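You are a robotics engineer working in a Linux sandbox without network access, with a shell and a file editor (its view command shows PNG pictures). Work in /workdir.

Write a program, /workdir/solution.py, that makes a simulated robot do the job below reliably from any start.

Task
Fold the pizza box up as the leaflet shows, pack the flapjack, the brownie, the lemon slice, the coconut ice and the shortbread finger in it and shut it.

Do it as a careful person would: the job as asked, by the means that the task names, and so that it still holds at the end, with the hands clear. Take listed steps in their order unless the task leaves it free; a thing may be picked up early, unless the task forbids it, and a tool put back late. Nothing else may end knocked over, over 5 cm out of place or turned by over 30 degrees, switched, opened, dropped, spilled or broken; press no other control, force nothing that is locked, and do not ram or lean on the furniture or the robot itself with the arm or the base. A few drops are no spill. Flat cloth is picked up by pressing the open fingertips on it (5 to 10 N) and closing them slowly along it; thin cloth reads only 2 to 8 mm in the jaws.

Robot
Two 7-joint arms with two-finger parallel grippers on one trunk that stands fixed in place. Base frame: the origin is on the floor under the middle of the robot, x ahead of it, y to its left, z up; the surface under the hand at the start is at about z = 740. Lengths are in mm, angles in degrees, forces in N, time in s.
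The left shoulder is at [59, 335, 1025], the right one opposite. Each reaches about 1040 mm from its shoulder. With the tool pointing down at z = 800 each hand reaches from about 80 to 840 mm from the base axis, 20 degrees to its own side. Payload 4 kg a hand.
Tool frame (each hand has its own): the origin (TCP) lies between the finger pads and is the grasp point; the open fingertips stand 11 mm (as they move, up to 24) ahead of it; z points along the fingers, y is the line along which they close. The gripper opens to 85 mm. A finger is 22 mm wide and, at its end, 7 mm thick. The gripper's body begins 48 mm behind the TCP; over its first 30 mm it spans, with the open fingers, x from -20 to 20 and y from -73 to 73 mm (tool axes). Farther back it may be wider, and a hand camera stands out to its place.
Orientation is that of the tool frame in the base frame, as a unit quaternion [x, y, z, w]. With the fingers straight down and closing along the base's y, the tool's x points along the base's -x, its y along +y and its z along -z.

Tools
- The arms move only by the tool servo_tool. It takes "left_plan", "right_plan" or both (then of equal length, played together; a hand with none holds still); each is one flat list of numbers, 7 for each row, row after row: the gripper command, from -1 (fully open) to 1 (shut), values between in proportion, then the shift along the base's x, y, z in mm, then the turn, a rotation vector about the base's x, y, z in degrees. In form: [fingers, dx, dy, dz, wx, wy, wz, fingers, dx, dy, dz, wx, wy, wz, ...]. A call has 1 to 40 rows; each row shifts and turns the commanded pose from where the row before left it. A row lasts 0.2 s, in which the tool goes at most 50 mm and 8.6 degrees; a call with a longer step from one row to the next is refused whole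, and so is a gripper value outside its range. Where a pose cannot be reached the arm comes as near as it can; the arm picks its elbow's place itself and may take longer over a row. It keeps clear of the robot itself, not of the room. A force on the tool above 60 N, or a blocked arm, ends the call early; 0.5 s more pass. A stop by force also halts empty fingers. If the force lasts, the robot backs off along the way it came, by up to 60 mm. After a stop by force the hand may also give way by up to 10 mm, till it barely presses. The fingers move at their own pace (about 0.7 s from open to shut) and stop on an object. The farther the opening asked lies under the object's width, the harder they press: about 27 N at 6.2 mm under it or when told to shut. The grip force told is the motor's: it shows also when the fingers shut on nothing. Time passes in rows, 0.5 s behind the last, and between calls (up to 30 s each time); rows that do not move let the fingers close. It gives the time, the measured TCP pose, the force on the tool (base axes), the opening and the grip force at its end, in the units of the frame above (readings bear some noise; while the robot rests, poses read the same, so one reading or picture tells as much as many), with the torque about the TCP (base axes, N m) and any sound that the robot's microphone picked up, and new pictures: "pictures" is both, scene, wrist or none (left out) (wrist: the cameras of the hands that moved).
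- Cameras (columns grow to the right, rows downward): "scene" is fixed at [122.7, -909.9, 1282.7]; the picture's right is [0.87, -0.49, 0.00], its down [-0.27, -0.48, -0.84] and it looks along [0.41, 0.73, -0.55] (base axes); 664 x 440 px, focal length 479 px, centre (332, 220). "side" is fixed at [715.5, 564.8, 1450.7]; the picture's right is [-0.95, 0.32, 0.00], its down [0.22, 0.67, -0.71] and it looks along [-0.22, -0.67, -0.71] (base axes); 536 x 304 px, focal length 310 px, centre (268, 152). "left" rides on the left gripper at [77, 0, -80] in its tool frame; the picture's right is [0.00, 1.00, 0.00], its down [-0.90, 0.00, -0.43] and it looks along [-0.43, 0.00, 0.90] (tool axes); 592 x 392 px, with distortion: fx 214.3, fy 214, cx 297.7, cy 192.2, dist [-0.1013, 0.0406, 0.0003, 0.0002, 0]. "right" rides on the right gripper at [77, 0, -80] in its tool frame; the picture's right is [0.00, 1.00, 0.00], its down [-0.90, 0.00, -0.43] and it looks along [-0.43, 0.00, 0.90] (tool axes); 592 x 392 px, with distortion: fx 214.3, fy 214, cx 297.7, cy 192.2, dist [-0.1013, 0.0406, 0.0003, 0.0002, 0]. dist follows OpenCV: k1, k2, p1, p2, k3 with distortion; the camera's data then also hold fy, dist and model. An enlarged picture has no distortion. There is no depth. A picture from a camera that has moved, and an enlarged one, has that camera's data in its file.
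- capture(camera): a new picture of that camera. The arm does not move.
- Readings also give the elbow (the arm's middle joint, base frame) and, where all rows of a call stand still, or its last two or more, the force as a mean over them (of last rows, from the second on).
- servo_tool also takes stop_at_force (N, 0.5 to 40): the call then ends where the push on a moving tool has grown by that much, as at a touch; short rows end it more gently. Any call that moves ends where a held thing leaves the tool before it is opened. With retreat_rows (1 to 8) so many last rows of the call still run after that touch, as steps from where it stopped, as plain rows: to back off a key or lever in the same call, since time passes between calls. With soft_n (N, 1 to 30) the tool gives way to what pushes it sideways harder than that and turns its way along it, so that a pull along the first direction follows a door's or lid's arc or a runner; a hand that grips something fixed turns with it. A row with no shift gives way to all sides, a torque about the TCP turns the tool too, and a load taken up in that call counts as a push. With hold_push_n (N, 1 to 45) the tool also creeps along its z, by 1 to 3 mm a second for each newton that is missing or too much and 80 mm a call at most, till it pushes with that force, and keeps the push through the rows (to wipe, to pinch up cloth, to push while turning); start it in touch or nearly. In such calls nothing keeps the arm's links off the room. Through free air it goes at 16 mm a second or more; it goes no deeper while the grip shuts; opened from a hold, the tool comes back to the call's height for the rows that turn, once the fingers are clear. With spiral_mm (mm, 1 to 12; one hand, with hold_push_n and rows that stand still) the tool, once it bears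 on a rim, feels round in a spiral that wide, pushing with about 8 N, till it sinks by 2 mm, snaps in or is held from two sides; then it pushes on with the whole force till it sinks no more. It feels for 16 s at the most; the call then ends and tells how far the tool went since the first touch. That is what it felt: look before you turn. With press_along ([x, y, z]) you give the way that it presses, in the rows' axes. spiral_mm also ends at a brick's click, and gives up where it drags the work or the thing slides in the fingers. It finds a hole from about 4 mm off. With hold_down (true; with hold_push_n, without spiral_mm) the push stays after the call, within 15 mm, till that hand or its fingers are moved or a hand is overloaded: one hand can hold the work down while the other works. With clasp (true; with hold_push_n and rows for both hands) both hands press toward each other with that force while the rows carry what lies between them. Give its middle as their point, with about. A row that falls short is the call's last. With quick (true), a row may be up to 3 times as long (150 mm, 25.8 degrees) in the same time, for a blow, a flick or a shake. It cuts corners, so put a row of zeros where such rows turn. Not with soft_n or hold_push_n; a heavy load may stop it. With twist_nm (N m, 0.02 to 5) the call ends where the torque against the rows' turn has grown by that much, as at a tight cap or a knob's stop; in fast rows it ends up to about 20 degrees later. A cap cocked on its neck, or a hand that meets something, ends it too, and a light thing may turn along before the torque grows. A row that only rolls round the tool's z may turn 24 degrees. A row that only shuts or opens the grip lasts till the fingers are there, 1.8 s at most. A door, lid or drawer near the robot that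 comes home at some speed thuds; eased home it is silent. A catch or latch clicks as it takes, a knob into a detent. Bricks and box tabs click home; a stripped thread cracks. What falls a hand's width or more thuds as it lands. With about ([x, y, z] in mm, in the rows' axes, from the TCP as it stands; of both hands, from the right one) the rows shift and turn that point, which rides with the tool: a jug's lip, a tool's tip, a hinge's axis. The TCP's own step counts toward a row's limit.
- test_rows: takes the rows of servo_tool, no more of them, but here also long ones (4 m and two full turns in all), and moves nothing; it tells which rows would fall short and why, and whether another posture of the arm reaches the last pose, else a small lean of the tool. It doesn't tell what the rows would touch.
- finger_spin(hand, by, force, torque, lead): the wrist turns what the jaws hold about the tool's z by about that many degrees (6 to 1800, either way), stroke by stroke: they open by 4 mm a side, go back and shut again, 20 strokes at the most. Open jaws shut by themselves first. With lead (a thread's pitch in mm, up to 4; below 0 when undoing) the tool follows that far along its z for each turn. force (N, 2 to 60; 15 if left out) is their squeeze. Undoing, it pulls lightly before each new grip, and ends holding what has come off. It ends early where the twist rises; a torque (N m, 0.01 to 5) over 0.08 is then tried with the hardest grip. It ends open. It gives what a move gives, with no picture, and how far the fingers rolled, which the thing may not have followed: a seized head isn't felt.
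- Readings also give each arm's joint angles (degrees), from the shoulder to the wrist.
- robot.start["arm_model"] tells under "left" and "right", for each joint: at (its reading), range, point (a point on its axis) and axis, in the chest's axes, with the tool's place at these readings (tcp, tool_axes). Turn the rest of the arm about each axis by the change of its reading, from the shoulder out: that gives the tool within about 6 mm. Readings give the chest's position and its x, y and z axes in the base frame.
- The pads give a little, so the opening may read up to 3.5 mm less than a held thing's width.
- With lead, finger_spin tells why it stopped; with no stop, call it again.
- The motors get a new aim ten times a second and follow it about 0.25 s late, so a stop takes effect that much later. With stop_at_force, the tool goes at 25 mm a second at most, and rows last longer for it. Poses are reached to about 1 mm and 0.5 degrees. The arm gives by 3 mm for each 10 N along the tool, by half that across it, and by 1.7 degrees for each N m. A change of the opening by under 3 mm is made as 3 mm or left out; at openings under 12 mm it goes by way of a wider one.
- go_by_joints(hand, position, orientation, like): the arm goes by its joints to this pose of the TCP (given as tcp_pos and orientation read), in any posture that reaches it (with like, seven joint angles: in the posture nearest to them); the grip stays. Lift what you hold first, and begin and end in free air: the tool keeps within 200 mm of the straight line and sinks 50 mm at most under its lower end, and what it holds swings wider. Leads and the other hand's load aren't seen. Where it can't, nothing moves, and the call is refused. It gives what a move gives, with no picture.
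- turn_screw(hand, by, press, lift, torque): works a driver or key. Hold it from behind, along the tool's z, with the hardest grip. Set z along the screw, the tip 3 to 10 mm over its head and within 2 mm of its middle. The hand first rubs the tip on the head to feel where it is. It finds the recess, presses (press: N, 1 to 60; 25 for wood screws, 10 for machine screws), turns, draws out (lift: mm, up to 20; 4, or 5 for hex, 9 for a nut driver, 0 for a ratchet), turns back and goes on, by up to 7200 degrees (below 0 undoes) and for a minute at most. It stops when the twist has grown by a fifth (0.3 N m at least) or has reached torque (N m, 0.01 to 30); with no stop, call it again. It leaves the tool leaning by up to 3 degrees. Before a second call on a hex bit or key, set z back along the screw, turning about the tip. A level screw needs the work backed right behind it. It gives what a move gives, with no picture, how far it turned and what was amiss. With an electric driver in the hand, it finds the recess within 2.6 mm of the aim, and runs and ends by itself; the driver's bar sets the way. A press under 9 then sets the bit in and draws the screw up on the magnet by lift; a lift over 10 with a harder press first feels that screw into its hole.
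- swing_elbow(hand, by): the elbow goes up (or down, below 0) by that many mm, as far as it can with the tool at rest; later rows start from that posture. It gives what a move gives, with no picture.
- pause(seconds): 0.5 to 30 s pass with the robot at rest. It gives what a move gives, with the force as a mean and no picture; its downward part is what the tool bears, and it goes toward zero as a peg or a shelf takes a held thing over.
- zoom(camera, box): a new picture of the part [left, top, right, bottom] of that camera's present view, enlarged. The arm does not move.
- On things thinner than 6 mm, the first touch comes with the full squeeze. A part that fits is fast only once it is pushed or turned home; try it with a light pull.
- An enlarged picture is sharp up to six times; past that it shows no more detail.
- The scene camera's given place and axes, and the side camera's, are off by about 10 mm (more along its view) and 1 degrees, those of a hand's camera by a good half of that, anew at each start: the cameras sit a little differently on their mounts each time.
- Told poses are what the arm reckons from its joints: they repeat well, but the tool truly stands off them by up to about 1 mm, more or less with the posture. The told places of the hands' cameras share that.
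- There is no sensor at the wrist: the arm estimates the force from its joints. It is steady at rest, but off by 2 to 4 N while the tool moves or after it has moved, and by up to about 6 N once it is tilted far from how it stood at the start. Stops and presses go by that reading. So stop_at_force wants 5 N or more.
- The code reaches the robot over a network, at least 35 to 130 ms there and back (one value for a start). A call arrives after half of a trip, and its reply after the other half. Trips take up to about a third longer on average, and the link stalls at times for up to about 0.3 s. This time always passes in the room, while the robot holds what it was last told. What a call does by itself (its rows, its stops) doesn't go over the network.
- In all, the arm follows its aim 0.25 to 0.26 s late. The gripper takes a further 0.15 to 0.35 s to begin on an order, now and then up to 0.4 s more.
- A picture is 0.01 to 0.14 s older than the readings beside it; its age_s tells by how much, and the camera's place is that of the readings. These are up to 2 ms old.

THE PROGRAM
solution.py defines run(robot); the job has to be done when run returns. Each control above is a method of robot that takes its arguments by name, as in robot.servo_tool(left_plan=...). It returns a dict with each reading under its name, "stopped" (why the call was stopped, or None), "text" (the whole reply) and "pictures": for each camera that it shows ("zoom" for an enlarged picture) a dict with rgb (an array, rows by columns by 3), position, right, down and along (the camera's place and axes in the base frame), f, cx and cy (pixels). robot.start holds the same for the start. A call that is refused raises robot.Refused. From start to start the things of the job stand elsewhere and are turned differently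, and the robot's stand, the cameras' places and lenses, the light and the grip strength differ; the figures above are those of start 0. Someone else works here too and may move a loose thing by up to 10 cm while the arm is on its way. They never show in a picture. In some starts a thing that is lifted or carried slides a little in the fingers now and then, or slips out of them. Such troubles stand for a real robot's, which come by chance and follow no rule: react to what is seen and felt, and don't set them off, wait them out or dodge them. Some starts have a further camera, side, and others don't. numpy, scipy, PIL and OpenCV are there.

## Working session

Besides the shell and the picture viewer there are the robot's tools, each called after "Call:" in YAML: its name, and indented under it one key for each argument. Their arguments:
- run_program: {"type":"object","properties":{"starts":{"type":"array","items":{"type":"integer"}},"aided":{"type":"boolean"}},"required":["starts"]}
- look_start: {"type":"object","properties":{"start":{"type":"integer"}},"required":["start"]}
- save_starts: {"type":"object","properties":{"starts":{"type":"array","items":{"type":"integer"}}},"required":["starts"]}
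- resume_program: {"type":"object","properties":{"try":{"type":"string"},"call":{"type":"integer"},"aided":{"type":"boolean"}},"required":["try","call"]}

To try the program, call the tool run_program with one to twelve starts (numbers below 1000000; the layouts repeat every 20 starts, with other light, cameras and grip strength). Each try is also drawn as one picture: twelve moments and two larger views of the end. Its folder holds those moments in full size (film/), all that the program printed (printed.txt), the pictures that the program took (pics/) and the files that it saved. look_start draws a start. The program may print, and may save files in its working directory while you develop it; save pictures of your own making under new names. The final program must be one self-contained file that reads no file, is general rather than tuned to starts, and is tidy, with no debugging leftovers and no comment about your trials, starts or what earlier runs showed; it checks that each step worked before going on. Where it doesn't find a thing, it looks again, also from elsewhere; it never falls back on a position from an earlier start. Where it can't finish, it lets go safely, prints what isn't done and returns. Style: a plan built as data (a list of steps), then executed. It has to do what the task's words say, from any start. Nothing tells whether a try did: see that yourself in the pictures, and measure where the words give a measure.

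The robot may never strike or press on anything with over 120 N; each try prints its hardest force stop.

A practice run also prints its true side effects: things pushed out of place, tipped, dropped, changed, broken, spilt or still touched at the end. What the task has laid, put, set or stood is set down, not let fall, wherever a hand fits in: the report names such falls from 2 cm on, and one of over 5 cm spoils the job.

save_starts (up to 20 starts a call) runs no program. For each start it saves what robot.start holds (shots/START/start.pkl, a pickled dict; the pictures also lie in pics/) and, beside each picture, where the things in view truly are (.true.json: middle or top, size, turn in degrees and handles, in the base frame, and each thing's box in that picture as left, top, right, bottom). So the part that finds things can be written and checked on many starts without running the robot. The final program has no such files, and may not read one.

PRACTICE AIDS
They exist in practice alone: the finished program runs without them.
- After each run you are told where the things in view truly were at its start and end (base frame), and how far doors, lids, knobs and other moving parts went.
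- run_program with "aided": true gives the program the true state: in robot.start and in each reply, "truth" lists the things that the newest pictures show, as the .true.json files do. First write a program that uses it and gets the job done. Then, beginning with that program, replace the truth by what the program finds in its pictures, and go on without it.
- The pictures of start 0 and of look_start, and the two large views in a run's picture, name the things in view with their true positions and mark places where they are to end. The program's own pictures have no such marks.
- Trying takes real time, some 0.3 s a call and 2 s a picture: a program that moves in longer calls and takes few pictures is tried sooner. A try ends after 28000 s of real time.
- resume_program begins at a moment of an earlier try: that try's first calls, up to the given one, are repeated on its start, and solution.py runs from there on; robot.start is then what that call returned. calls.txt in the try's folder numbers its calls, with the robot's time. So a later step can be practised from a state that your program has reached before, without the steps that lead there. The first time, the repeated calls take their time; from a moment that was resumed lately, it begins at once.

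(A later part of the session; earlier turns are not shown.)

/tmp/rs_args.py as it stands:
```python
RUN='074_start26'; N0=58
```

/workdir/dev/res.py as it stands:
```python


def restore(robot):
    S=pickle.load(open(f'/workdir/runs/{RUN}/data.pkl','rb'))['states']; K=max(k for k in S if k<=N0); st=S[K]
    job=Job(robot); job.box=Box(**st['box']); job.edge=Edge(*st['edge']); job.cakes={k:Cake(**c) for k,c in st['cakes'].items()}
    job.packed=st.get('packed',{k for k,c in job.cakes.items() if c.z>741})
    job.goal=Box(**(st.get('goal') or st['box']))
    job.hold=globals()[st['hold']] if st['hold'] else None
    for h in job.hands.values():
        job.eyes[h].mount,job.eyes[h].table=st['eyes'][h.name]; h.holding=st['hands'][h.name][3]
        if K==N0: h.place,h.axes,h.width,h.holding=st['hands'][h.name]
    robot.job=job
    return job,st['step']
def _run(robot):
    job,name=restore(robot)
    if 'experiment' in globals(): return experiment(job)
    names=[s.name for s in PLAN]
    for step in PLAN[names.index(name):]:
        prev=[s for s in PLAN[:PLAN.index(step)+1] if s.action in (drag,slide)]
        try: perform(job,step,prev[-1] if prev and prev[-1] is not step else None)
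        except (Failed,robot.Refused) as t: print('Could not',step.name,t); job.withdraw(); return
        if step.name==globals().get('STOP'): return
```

```bash
cd /workdir; sed -n '/bring the blank/,$p' runs/076_start20/log.txt | cut -c1-150 | head -50; for s in 14 19; do sed -n '/raise the front wall/,/bring the lid/p' runs/076_start$s/log.txt | grep -v gap | cut -c1-130; done; grep -h -A4 'break the far' runs/07[46]*/log.txt | grep LW= | sed 's/.*q=[^ ]* *//' | tr '\n' '|'
```

```text
bring the blank to the edge @20 j3 -49 -21
   [38] box 495,-284/167.2 d=[ 18.   6. -13.] q=475/0.98 
   [56] box 483,-288/177.0 d=[ 6.  2. -4.] q=517/0.97 
   [65] CLOSE look False d=[0. 0. 0.] q=92/0.61
   [74] box 482,-289/179.8 d=[ 5.  1. -1.] q=521/0.98 
raise the right side @74 j3 -36 -23
   [90] box 485,-287/179.5 d=[ 2.  0. -0.] q=222/1.00  RS=49
break the far creases @90 j3 -36 -37
   [116] box 486,-288/178.9 d=[ 3.  0. -0.] q=520/0.98  RS=49 LS=21 LW=11
   [120] box 487,-288/178.9 d=[0. 1. 0.] q=353/0.90  LW=18
   [129] off left 8/1 [ 35.  61. -51.  59.  41.  60.  14.] [ 9.1 -5.4 -5. ]
   [137] box 489,-288/178.4 d=[ 2.  0. -1.] q=525/0.98  RS=49 LS=21 LW=11
   [141] box 489,-287/178.4 d=[ 0.  0. -0.] q=365/0.91  LW=19
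   [150] off left 8/1 [ 36.  61. -50.  58.  40.  60.  16.] [ 9.  -6.9 -5. ]
   [158] box 490,-286/177.8 d=[ 1.  1. -1.] q=512/0.97  RS=49 LS=21 LW=9
   WITHDRAW it did not come out right
end 160 240.0 real 378
raise the front wall @215 j3 -22 -26
   [230] box 377,-282/179.7 d=[ 0. -0.  0.] q=237/0.99  FW=39 WT=23 IW=24
roll the inner wall down and lock it @230 j3 -18 -33
   [235] off left 8/1 [ 28.  50. -30. 102. -29.   6. -14.] [-5.8  2.9 11.1]
   [244] pinch w 9.1 f 23.8
   [247] pinch w 0.0 f 30.1
   [248] heard: click, click
   [248] pinch w 0.0 f 31.6
   [249] pinch w 0.0 f 30.1
bring the lid's wing over the edge @251 j3 9 -33
raise the front wall @215 j3 -23 -30
   [230] box 372,-285/179.8 d=[ 0. -1.  0.] q=208/0.99  FW=38 WT=132 IW=38
roll the inner wall down and lock it @230 j3 -19 -35
   [245] pinch w 9.2 f 37.4
   [248] pinch w 0.0 f 29.7
   [249] heard: click, click
   [249] pinch w 0.0 f 27.9
   [250] pinch w 0.0 f 29.9
bring the lid's wing over the edge @252 j3 7 -35
RS=52 LS=21 LW=19|RS=48 LS=21 LW=18|RS=44 LS=22 LW=18|RS=46 LS=22 LW=17|RS=51 LS=21 LW=17|RS=48 LS=21 LW=16|RS=49 LS=21 LW=11|LW=18|RS=49 LS=21 LW=11|RS=49 LS=21 LW=17|RS=46 LS=21 LW=17|RS=48 LS=22 LW=19|
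```

```bash
cd /workdir && ls && wc -l src/*.py && cat mk1.sh mkf.sh rs.sh sm.sh
```

```text
dev
keep
last.sh
lg.sh
m.png
m_left0.png
m_left1.png
m_right0.png
m_right1.png
m_scene0.png
m_scene1.png
mk.sh
mk0.sh
mk1.sh
mkf.sh
mont.py
pics
rs.sh
runs
shots
sm.sh
solution.py
src
start0
summ.py
  286 src/a_base.py
  202 src/b_box.py
  334 src/c_sight.py
   61 src/d_survey.py
  161 src/e_job.py
  274 src/f_fold.py
  122 src/g_pack.py
   98 src/h_plan.py
 1538 total
#!/bin/bash
cd /workdir; ./mk.sh src/a_base.py src/b_box.py src/c_sight.py src/e_job.py src/d_survey.py src/f_fold.py src/g_pack.py src/h_plan.py dev/shim1.py "$@"
#!/bin/bash
cd /workdir; ./mk.sh src/a_base.py src/b_box.py src/c_sight.py src/e_job.py src/d_survey.py src/f_fold.py src/g_pack.py src/h_plan.py
#!/bin/bash
cd /workdir; echo "RUN='$1'; N0=$2" > /tmp/rs_args.py; shift; shift; ./mk1.sh /tmp/rs_args.py dev/res.py "$@"
#!/bin/bash
# compact summary of anomalies in runs
for d in "$@"; do echo "== $d $(tail -1 runs/$d/log.txt)"; python - runs/$d/log.txt <<'P'
import sys,re
step=''
for l in open(sys.argv[1]):
    l=l.rstrip()
    if not l.startswith(' '): step=l.split(' j3')[0]; continue
    bad=any(k in l for k in ('stop:','CLOSE','REFUSED','ELBOW','WEAK','WITHDRAW','LOST','short by','ERR','reach ','cakes ')) 
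    if 'cakes ' in l and step.startswith('find the cakes') and l.count(' m')==5 and max(map(int,re.findall(r' e(\d+)',l)+[0]))<6 and max(map(float,re.findall(r' m(-?[\d.]+)',l)))<2.2: bad=False
    if m:=re.search(r'misfit ([-\d.]+) d=\[(.*?)\] ?(?:err=\[(.*?)\])?',l):
        d=[abs(float(x)) for x in m[2].split()]; e=[abs(float(x)) for x in (m[3] or '0').split()]
        bad=float(m[1])>2.2 or max(d)>9 or max(e)>7
    if m:=re.search(r'grip w [\d.]+ f ([\d.]+)',l): bad=float(m[1])<0.4 or float(m[1])>4
    if m:=re.search(r'q=(\d+)/([\d.]+)',l): bad|=float(m[2])<0.85 or int(m[1])<70
    if m:=re.search(r'\] box .*d=\[(.*?)\]',l): bad|=max(abs(float(x)) for x in m[1].split())>(36 if 'bring' in step or 'slide' in step else 12)
    if m:=re.search(r'gap (\d+) links \((\d), (\d)',l): bad=int(m[1])<(100 if m[2]==m[3]=='6' else 130)
    if m:=re.search(r'off \w+ (\d+)/(\d+)',l): bad=int(m[1])>13 or int(m[2])>4
    if bad: print(' ',step[:26],'|',l.strip()[:150])
P
done
```

```bash
cd /workdir && cat src/a_base.py src/b_box.py
```

```text
"""Fold a pizza box, pack five cakes in it and shut it.

The job is the list PLAN at the end of this file. Each step has an action and a check; a step whose
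check fails is repeated. Everything is located with the two hand cameras, by fitting a hinged model
of the card to its outline against the table top.

Box frame: the origin is on the table under the middle of the base, +y points to the lid, +x to the
box's right side. The box is folded with its right side towards the robot, where flaps can hang over
the table's edge and a finger can get under them. Lengths are in mm, angles in degrees.
"""
import itertools
import re
from dataclasses import dataclass, field, replace
from typing import Callable

import cv2
import numpy as np
from scipy.optimize import linear_sum_assignment
from scipy.spatial.transform import Rotation

TABLE = 740.0
SHOULDERS = {"left": (59.0, 335.0, 1025.0), "right": (59.0, -335.0, 1025.0)}
WRIST_BACK = 309.0  # from the TCP back to the wrist's centre
REACH = (270.0, 715.0)  # of the wrist's centre from its shoulder
ELBOW_SWING = np.array([0.4, -0.15, 1, 0, -0.7, -0.1, 0.4])  # how the joints turn when only the elbow moves
ELBOW_RANGE = (-50, 45)  # of the third joint
PLATFORM = (235.0, -500.0)  # short of this x and y, the robot's platform keeps a finger from going deep
NEAREST_TIP = 187.0  # the least x of a fingertip there


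class Failed(Exception):
    """Something could not be done or found."""


# ---------------------------------------------------------------------------------------------
# Geometry
# ---------------------------------------------------------------------------------------------

def vec(*values):
    return np.array(values, float)


UP = vec(0, 0, 1)


def unit(v):
    v = np.asarray(v, float)
    return v / np.linalg.norm(v)


def cos(degrees):
    return np.cos(np.radians(degrees))


def sin(degrees):
    return np.sin(np.radians(degrees))


def bearing(v):
    return float(np.degrees(np.arctan2(v[1], v[0])))


def wrap(degrees, period=360):
    return (degrees + period / 2) % period - period / 2


def turn(rotation_vector):
    return Rotation.from_rotvec(rotation_vector, degrees=True).as_matrix()


def spin(degrees):
    return turn(UP * degrees)


def turn_between(first, second):
    return Rotation.from_matrix(second @ first.T).as_rotvec(degrees=True)


def steps(start, end, size=8):
    """Evenly spaced values from start to end, at most `size` apart."""
    return list(np.linspace(start, end, int(np.ceil(abs(end - start) / size)) + 1))


def tilt_towards(axis):
    """The rotation vector that brings a downward tool axis onto `axis`."""
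    normal = np.cross(-UP, axis)
    size = np.linalg.norm(normal)
    return normal / size * np.degrees(np.arctan2(size, -axis[2])) if size > 1e-9 else normal


def tool_axes(tilt, azimuth):
    """A downward tool with its camera towards `azimuth`, tilted by a rotation vector."""
    return turn(tilt) @ spin(azimuth) @ np.diag([1.0, -1.0, -1.0])


def leaning(lean_x, lean_y, azimuth):
    """A downward tool whose wrist leans by these tangents."""
    return tool_axes(tilt_towards(unit([-lean_x, -lean_y, -1])), azimuth)


def tip_length(width):
    """How far the fingertips stand ahead of the TCP at this opening."""
    return float(np.interp(width, [0, 20, 40, 60, 70, 85], [24, 23.8, 22.3, 19, 16.5, 11]))


# ---------------------------------------------------------------------------------------------
# Arms
# ---------------------------------------------------------------------------------------------

@dataclass
class Pose:
    """A waypoint of the TCP. What is None stays as it is; it takes at least `rows` rows."""
    place: np.ndarray = None
    axes: np.ndarray = None
    width: float = None
    rows: int = 1

    def tip(self):
        return self.place + tip_length(self.width) * self.axes[:, 2]

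    def shifted(self, by):
        return replace(self, place=self.place + by)

    def slow(self, rows):
        return replace(self, rows=rows)


class Hand:
    """One arm: its commanded pose, its newest readings and its ways of moving."""

    def __init__(self, robot, name):
        self.robot, self.name = robot, name
        self.reply = robot.start
        self.width = self.read("width")
        self.holding = False
        self.sync()

    def read(self, reading):
        return np.array(self.reply[f"{self.name}_{reading}"], float)

    def sync(self):
        """Take the measured pose as the commanded one."""
        self.place = self.read("tcp_pos")
        self.axes = Rotation.from_quat(self.read("orientation")).as_matrix()

    def move(self, *path, **options):
        return move_hands({self: path}, **options)

    def grip(self, width, rows=3):
        self.move(Pose(width=width), Pose(rows=rows))

    def press(self, force, rows=4):
        """Push down with this force, and go on pushing until the hand is next moved."""
        for _ in range(3):
            self.holding = True
            reply = self.move(Pose(rows=rows), hold_push_n=force, hold_down=True, press_along=[0, 0, -1])
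            if self.read("ft_force")[2] > force / 2:
                return reply
        raise Failed(f"the {self.name} hand finds nothing to press on")

    def let_go(self, way=(0, 0, 40), width=None):
        """End a push. The commanded pose lay inside the work, so it is read anew in free air."""
        if self.holding:
            self.move(Pose(self.place + way, width=width, rows=3), slack=45)
            self.sync()
            self.holding = False

    def go_by_joints(self, place, axes, like):
        """Go to a pose in the posture nearest to the joint angles `like`. Tells whether there was a way."""
        orientation = Rotation.from_matrix(axes).as_quat().tolist()
        try:
            self.reply = self.robot.go_by_joints(hand=self.name, position=place.tolist(), orientation=orientation,
                                                 like=like.tolist())
        except self.robot.Refused:
            return False
        self.sync()
        return True

    def set_elbow(self, third_joint):
        """Swing the elbow round until the third joint is near this angle. Below 0 it points outwards."""
        joints = self.read("joint angles")
        if joints[5] < 0:  # the wrist has flipped over
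            joints[4:] = wrap(joints[4] + 180), -joints[5], wrap(joints[6] + 180)
        self.go_by_joints(self.place, self.axes, joints + ELBOW_SWING * (third_joint - joints[2]))

    def mend_posture(self):
        """Undo a flip of the wrist or a drift of the elbow, with which the arm would run into its stops."""
        joints = self.read("joint angles")
        if joints[5] < 0 or not ELBOW_RANGE[0] < joints[2] < ELBOW_RANGE[1]:
            self.set_elbow(-30)

    def within_reach(self, pose):
        """The pose, leaned about the fingertips until the wrist is where the arm can have it."""
        axes, tip, length = pose.axes, pose.tip(), tip_length(pose.width)
        for _ in range(35):
            wrist = tip - (length + WRIST_BACK) * axes[:, 2]
            arm = wrist - SHOULDERS[self.name]
            beyond = np.linalg.norm(arm) - np.clip(np.linalg.norm(arm), *REACH)
            if not beyond:
                break
            axes = turn(unit(np.cross(-beyond * arm, axes[:, 2]))) @ axes
        return replace(pose, place=tip - length * axes[:, 2], axes=axes)

    def roll(self, place, axes):
        """The camera's azimuth, unwrapped so that the last joint's stop is never crossed."""
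        tilt = tilt_towards(axes[:, 2])
        azimuth = bearing(turn(-tilt) @ axes[:, 0])
        shoulder = bearing(SHOULDERS[self.name] - (place - WRIST_BACK * axes[:, 2])) % 360
        first = shoulder - 14 if self.name == "left" else shoulder - 338
        return first + (azimuth - first) % 360

    def travel(self, pose, height=130):
        """Rise to `height` over the table, cross over while turning, and come down on `pose`."""
        self.let_go()
        if (np.linalg.norm(pose.place - self.place) < 3 and np.linalg.norm(turn_between(self.axes, pose.axes)) < 1
                and pose.width == self.width):
            return
        start, end = self.place.copy(), pose.place.copy()
        start[2], end[2] = max(start[2], TABLE + height), max(end[2], TABLE + height)
        tilts = tilt_towards(self.axes[:, 2]), tilt_towards(pose.axes[:, 2])
        rolls = self.roll(start, self.axes), self.roll(end, pose.axes)
        swing = np.hypot(rolls[1] - rolls[0], np.linalg.norm(tilts[1] - tilts[0]))
        count = int(np.ceil(max(swing / 7.5, np.linalg.norm(end - start) / 44, 1)))
        path = [Pose(start)]
        for t in np.arange(1, count + 1) / count:
            axes = tool_axes(tilts[0] + (tilts[1] - tilts[0]) * t, rolls[0] + (rolls[1] - rolls[0]) * t)
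            path.append(Pose(start + (end - start) * t, axes, pose.width))
        if end[2] > pose.place[2] and pose.width < self.width:
            self.move(*path)  # the arm plans a whole call for the opening that it starts with
            path = []
        self.move(*path, pose)
        if np.linalg.norm(self.read("tcp_pos") - self.place) > 3:
            self.sync()
            self.move(pose)


def plan_rows(paths, step):
    """Rows for each hand, all in time with each other, and the waypoint that each row heads for."""
    rows, heading = {hand: [] for hand in paths}, []
    ends = {hand: Pose(hand.place, hand.axes, hand.width) for hand in paths}
    for index, poses in enumerate(zip(*paths.values())):
        legs, count = {}, 1
        for hand, pose in zip(paths, poses):
            old = ends[hand]
            new = ends[hand] = Pose(old.place if pose.place is None else pose.place,
                                    old.axes if pose.axes is None else pose.axes,
                                    old.width if pose.width is None else pose.width)
            shift, rotation = legs[hand] = new.place - old.place, turn_between(old.axes, new.axes)
            needed = max(np.linalg.norm(shift) / step, np.linalg.norm(rotation) / 8)
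            count = max(count, pose.rows, int(np.ceil(needed)))
        for hand, (shift, rotation) in legs.items():
            fingers = np.clip(1 - 2 * ends[hand].width / 85, -1, 1)
            rows[hand] += [[fingers, *(shift / count), *(rotation / count)]] * count
        heading += [index] * count
    return rows, heading, ends


def move_hands(paths, step=45, slack=25, **options):
    """Take hands along paths of equally many waypoints. Returns the last reply."""
    robot = next(iter(paths)).robot
    for _ in range(8):
        rows, heading, ends = plan_rows(paths, step)
        for first in range(0, len(heading), 40):
            plans = {f"{hand.name}_plan": np.ravel(rows[hand][first:first + 40]).tolist() for hand in paths}
            reply = robot.servo_tool(**plans, **options)
            if reply["stopped"]:
                break
        for hand, end in ends.items():
            hand.reply, hand.place, hand.axes, hand.width = reply, end.place, end.axes, end.width
            if reply["stopped"] or "hold_push_n" in options or re.search(f"{hand.name} hand.*short by", reply["text"]):
                hand.sync()
        if not reply["stopped"]:
            break
        if "held thing" not in reply["stopped"]:
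            raise Failed(reply["stopped"])
        if options:
            return reply
        # Open fingers that come off the card count as a lost load; the way is simply taken up again.
        row = re.search(r"row (\d+)", reply["stopped"])
        reached = heading[min(first + int(row.group(1)) - 1, len(heading) - 1)] if row else heading[-1]
        paths = {hand: [*path[reached:], ends[hand]] for hand, path in paths.items()}
    for hand, end in ends.items():
        if np.linalg.norm(hand.read("tcp_pos") - end.place) > slack:
            hand.sync()
            raise Failed(f"the {hand.name} hand fell short of its goal")
    return reply


# ---------------------------------------------------------------------------------------------
# The box
# ---------------------------------------------------------------------------------------------

CARD = 3.0  # thickness
HINGE = CARD / 2  # height of a crease that lies on the table
SIDE_X, EAR_Y, WALL_Y, LID_Y, WING_X, FLAP_Y = 91.5, 93.5, 96.5, 146.0, 86.5, 328.0
WALL, WING, FLAP = 49.0, 41.5, 41.0  # how far these reach from their creases


@dataclass(frozen=True)
class Panel:
    """A rigid part of the blank: its outline when flat, and the crease that joins it to its parent."""
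    parent: str
    crease: tuple  # a point on the crease
    outward: tuple  # across the crease, into this panel
    outline: tuple


def symmetric(*half):
    return half + tuple((-x, y) for x, y in reversed(half))


def make_panels():
    front = symmetric((94, -96.5), (94, -145))
    panels = {
        "base": Panel("", (0, 0), (0, -1), symmetric((91.5, 96.5), (91.5, -96.5))),
        "front wall": Panel("base", (0, -WALL_Y), (0, -1), front),
        "wall top": Panel("front wall", (0, -145), (0, -1), symmetric((90, -145), (90, -151.5))),
        "inner wall": Panel("wall top", (0, -151.5), (0, -1), symmetric((90, -151.5), (86.5, -199.5))),
        "back wall": Panel("base", (0, WALL_Y), (0, 1), symmetric((93, WALL_Y), (93, LID_Y))),
        "lid": Panel("back wall", (0, LID_Y), (0, 1), symmetric((88.5, LID_Y), (88.5, FLAP_Y))),
        "lid flap": Panel("lid", (0, FLAP_Y), (0, 1), symmetric((83, FLAP_Y), (72, FLAP_Y + FLAP))),
    }
    right_hand_parts = {
        "side": Panel("base", (SIDE_X, 0), (1, 0),
                      ((SIDE_X, -EAR_Y), (140.5, -EAR_Y), (140.5, EAR_Y), (SIDE_X, EAR_Y))),
        "front ear": Panel("side", (0, -EAR_Y), (0, -1),
                           ((95, -EAR_Y), (138.5, -EAR_Y), (138.5, -135), (128, -153), (95, -153))),
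        "back ear": Panel("side", (0, EAR_Y), (0, 1),
                          ((95, EAR_Y), (138.5, EAR_Y), (138.5, 133), (128, 150), (95, 150))),
        "lid wing": Panel("lid", (WING_X, 0), (1, 0),
                          ((WING_X, 151.5), (102, 156), (113, 168), (128, 196), (128, 307), (WING_X, 323))),
    }
    for (hand, sign), (name, panel) in itertools.product((("right", 1), ("left", -1)), right_hand_parts.items()):
        crease, outward, *outline = [(sign * x, y) for x, y in (panel.crease, panel.outward, *panel.outline)]
        parent = f"{hand} side" if panel.parent == "side" else panel.parent
        panels[f"{hand} {name}"] = Panel(parent, crease, outward, tuple(outline))
    return panels


PANELS = make_panels()


@dataclass
class Box:
    """Where the box is and how far its creases are bent, with a doubt (in degrees) for each.

    The angle of "base" is how far the tray is tipped up about its back crease. That of the back
    wall is taken from the table, all others from the parent panel."""
    x: float
    y: float
    yaw: float
    angles: dict = field(default_factory=lambda: dict.fromkeys(PANELS, 0.0))
    doubts: dict = field(default_factory=lambda: dict.fromkeys(PANELS, 0.0))

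    def expect(self, name, angle, doubt):
        self.angles[name], self.doubts[name] = float(angle), doubt

    def rock(self, down, up):
        """The tray and the lid rock on the crease between them: as one comes down, the other goes up."""
        self.expect(up, self.angles[down], 10)
        self.expect(down, 0, 0)

    def vector(self, *v):
        return spin(self.yaw) @ vec(*v)

    def point(self, *p):
        return vec(self.x, self.y, TABLE) + self.vector(*p)

    def local(self, point):
        return spin(-self.yaw) @ (point - self.point(0, 0, 0))

    def tip(self, point, tool, width=0, rows=1, contact=None):
        """The pose that has the fingertips' middle (or the tool point `contact`) at a point of the box frame."""
        axes = spin(self.yaw) @ tool
        contact = vec(0, 0, tip_length(width)) if contact is None else contact
        return Pose(self.point(*point) - axes @ contact, axes, width, rows)

    def frames(self):
        """For each panel the rotation and shift that take its flat outline to the base frame."""
        table = spin(self.yaw), self.point(0, 0, HINGE)
        frames = {}
        for name, panel in PANELS.items():
            axes, origin = table if name in ("base", "back wall") else frames[panel.parent]
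            crease = vec(0, WALL_Y, 0) if name == "base" else vec(*panel.crease, 0)
            bend = turn(np.cross(vec(*panel.outward, 0), UP) * self.angles[name])
            frames[name] = axes @ bend, origin + axes @ (crease - bend @ crease)
        return frames

    def outlines(self):
        """The corners of each panel in the base frame."""
        return {name: np.pad(PANELS[name].outline, ((0, 0), (0, 1))) @ axes.T + origin
                for name, (axes, origin) in self.frames().items()}

    def solids(self):
        """The corners of each panel as a slab of card."""
        return [np.vstack([np.pad(PANELS[name].outline, ((0, 0), (0, 1))) + face * UP for face in (-HINGE, HINGE)])
                @ axes.T + origin for name, (axes, origin) in self.frames().items()]

    def top(self):
        return max(corners[:, 2].max() for corners in self.outlines().values()) - TABLE

    def gaps(self, points):
        """The distance, seen from above, from the box to each of these points."""
        hulls = [cv2.convexHull(corners[:, :2].astype(np.float32)) for corners in self.outlines().values()]
        return np.array([min(-cv2.pointPolygonTest(hull, (float(x), float(y)), True) for hull in hulls)
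                         for x, y, *_ in points])

    def gap(self, points):
        return self.gaps(points).min()

    def is_at(self, other, play):
        """Whether the box stands like the other one, within `play` sideways and three times that lengthways."""
        aside, ahead, _ = np.abs(other.local(self.point(0, 0, 0)))
        return bool(aside < play and ahead < 3 * play and abs(wrap(other.yaw - self.yaw)) < play / 3)

    def between(self, other, share):
        return replace(self, x=self.x + share * (other.x - self.x), y=self.y + share * (other.y - self.y),
                       yaw=self.yaw + share * wrap(other.yaw - self.yaw))

    def swing(self, crease, outward, length, tool, angles, bite):
        """Poses of the shut fingers that push a flap to these angles from its outer face.

        While the flap is flatter than the fingers, its edge rides on them, `bite` behind their tip and
        pressed a little so as not to slip; from there on their tip pushes it, `bite` inside its edge."""
        crease, outward = vec(*crease), vec(*outward, 0)
        slope = np.degrees(np.arctan2(-tool[2, 2], -tool[:, 2] @ outward))

        def along(angle):
            return outward * cos(angle) + UP * sin(angle)

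        poses = []
        for angle in angles:
            face = max(angle, slope)
            push = tool.T @ along(face + (96 if angle < slope + 6 else 90))
            corner = vec(9 * np.clip(12 * push[0], -1, 1), 5 * np.clip(12 * push[1], -1, 1), 22) + 2 * push
            point = crease + length * along(angle) - bite * along(face) + HINGE * along(face - 90)
            poses.append(self.tip(point - 3 * (1 - angle / face) * outward, tool, contact=corner))
        return poses


def tip_drop(axes, width):
    """How far the lowest corner of the fingertips lies under their middle."""
    return 9 * abs(axes[2, 0]) + (width / 2 + 5) * abs(axes[2, 1])


def above_table(poses):
    """These poses, raised where a fingertip would touch the table."""
    return [pose.shifted(UP * max(TABLE + 2 + tip_drop(pose.axes, 0) - pose.tip()[2], 0)) for pose in poses]


@dataclass
class Edge:
    """The table's near edge: the line x = `x` + `slope` * y."""
    x: float
    slope: float

    def inset(self, point):
        return point[0] - self.x - self.slope * point[1]


# ---------------------------------------------------------------------------------------------
# The cakes
# ---------------------------------------------------------------------------------------------

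SIZES = {"flapjack": (62, 34, 19), "brownie": (44, 44, 21), "lemon slice": (58, 34, 21),
         "coconut ice": (44, 36, 20), "shortbread finger": (66, 28, 17)}


@dataclass
class Cake:
    """A block that stands on a level at height z. Its size is along its yaw, across it, and up."""
    name: str
    size: tuple
    x: float
    y: float
    z: float
    yaw: float

    def foot(self):
        return vec(self.x, self.y, self.z)

    def corners(self):
        signs = vec((1, 1, 0), (-1, 1, 0), (-1, -1, 0), (1, -1, 0))
        return (signs * self.size / 2) @ spin(self.yaw).T + self.foot()

    def covers(self, points, margin):
        """Whether, seen from above, each of these points is on the cake or within `margin` of its sides."""
        return np.all((np.abs((points - self.foot()) @ spin(self.yaw)) < vec(*self.size) / 2 + margin)[..., :2], axis=-1)
```

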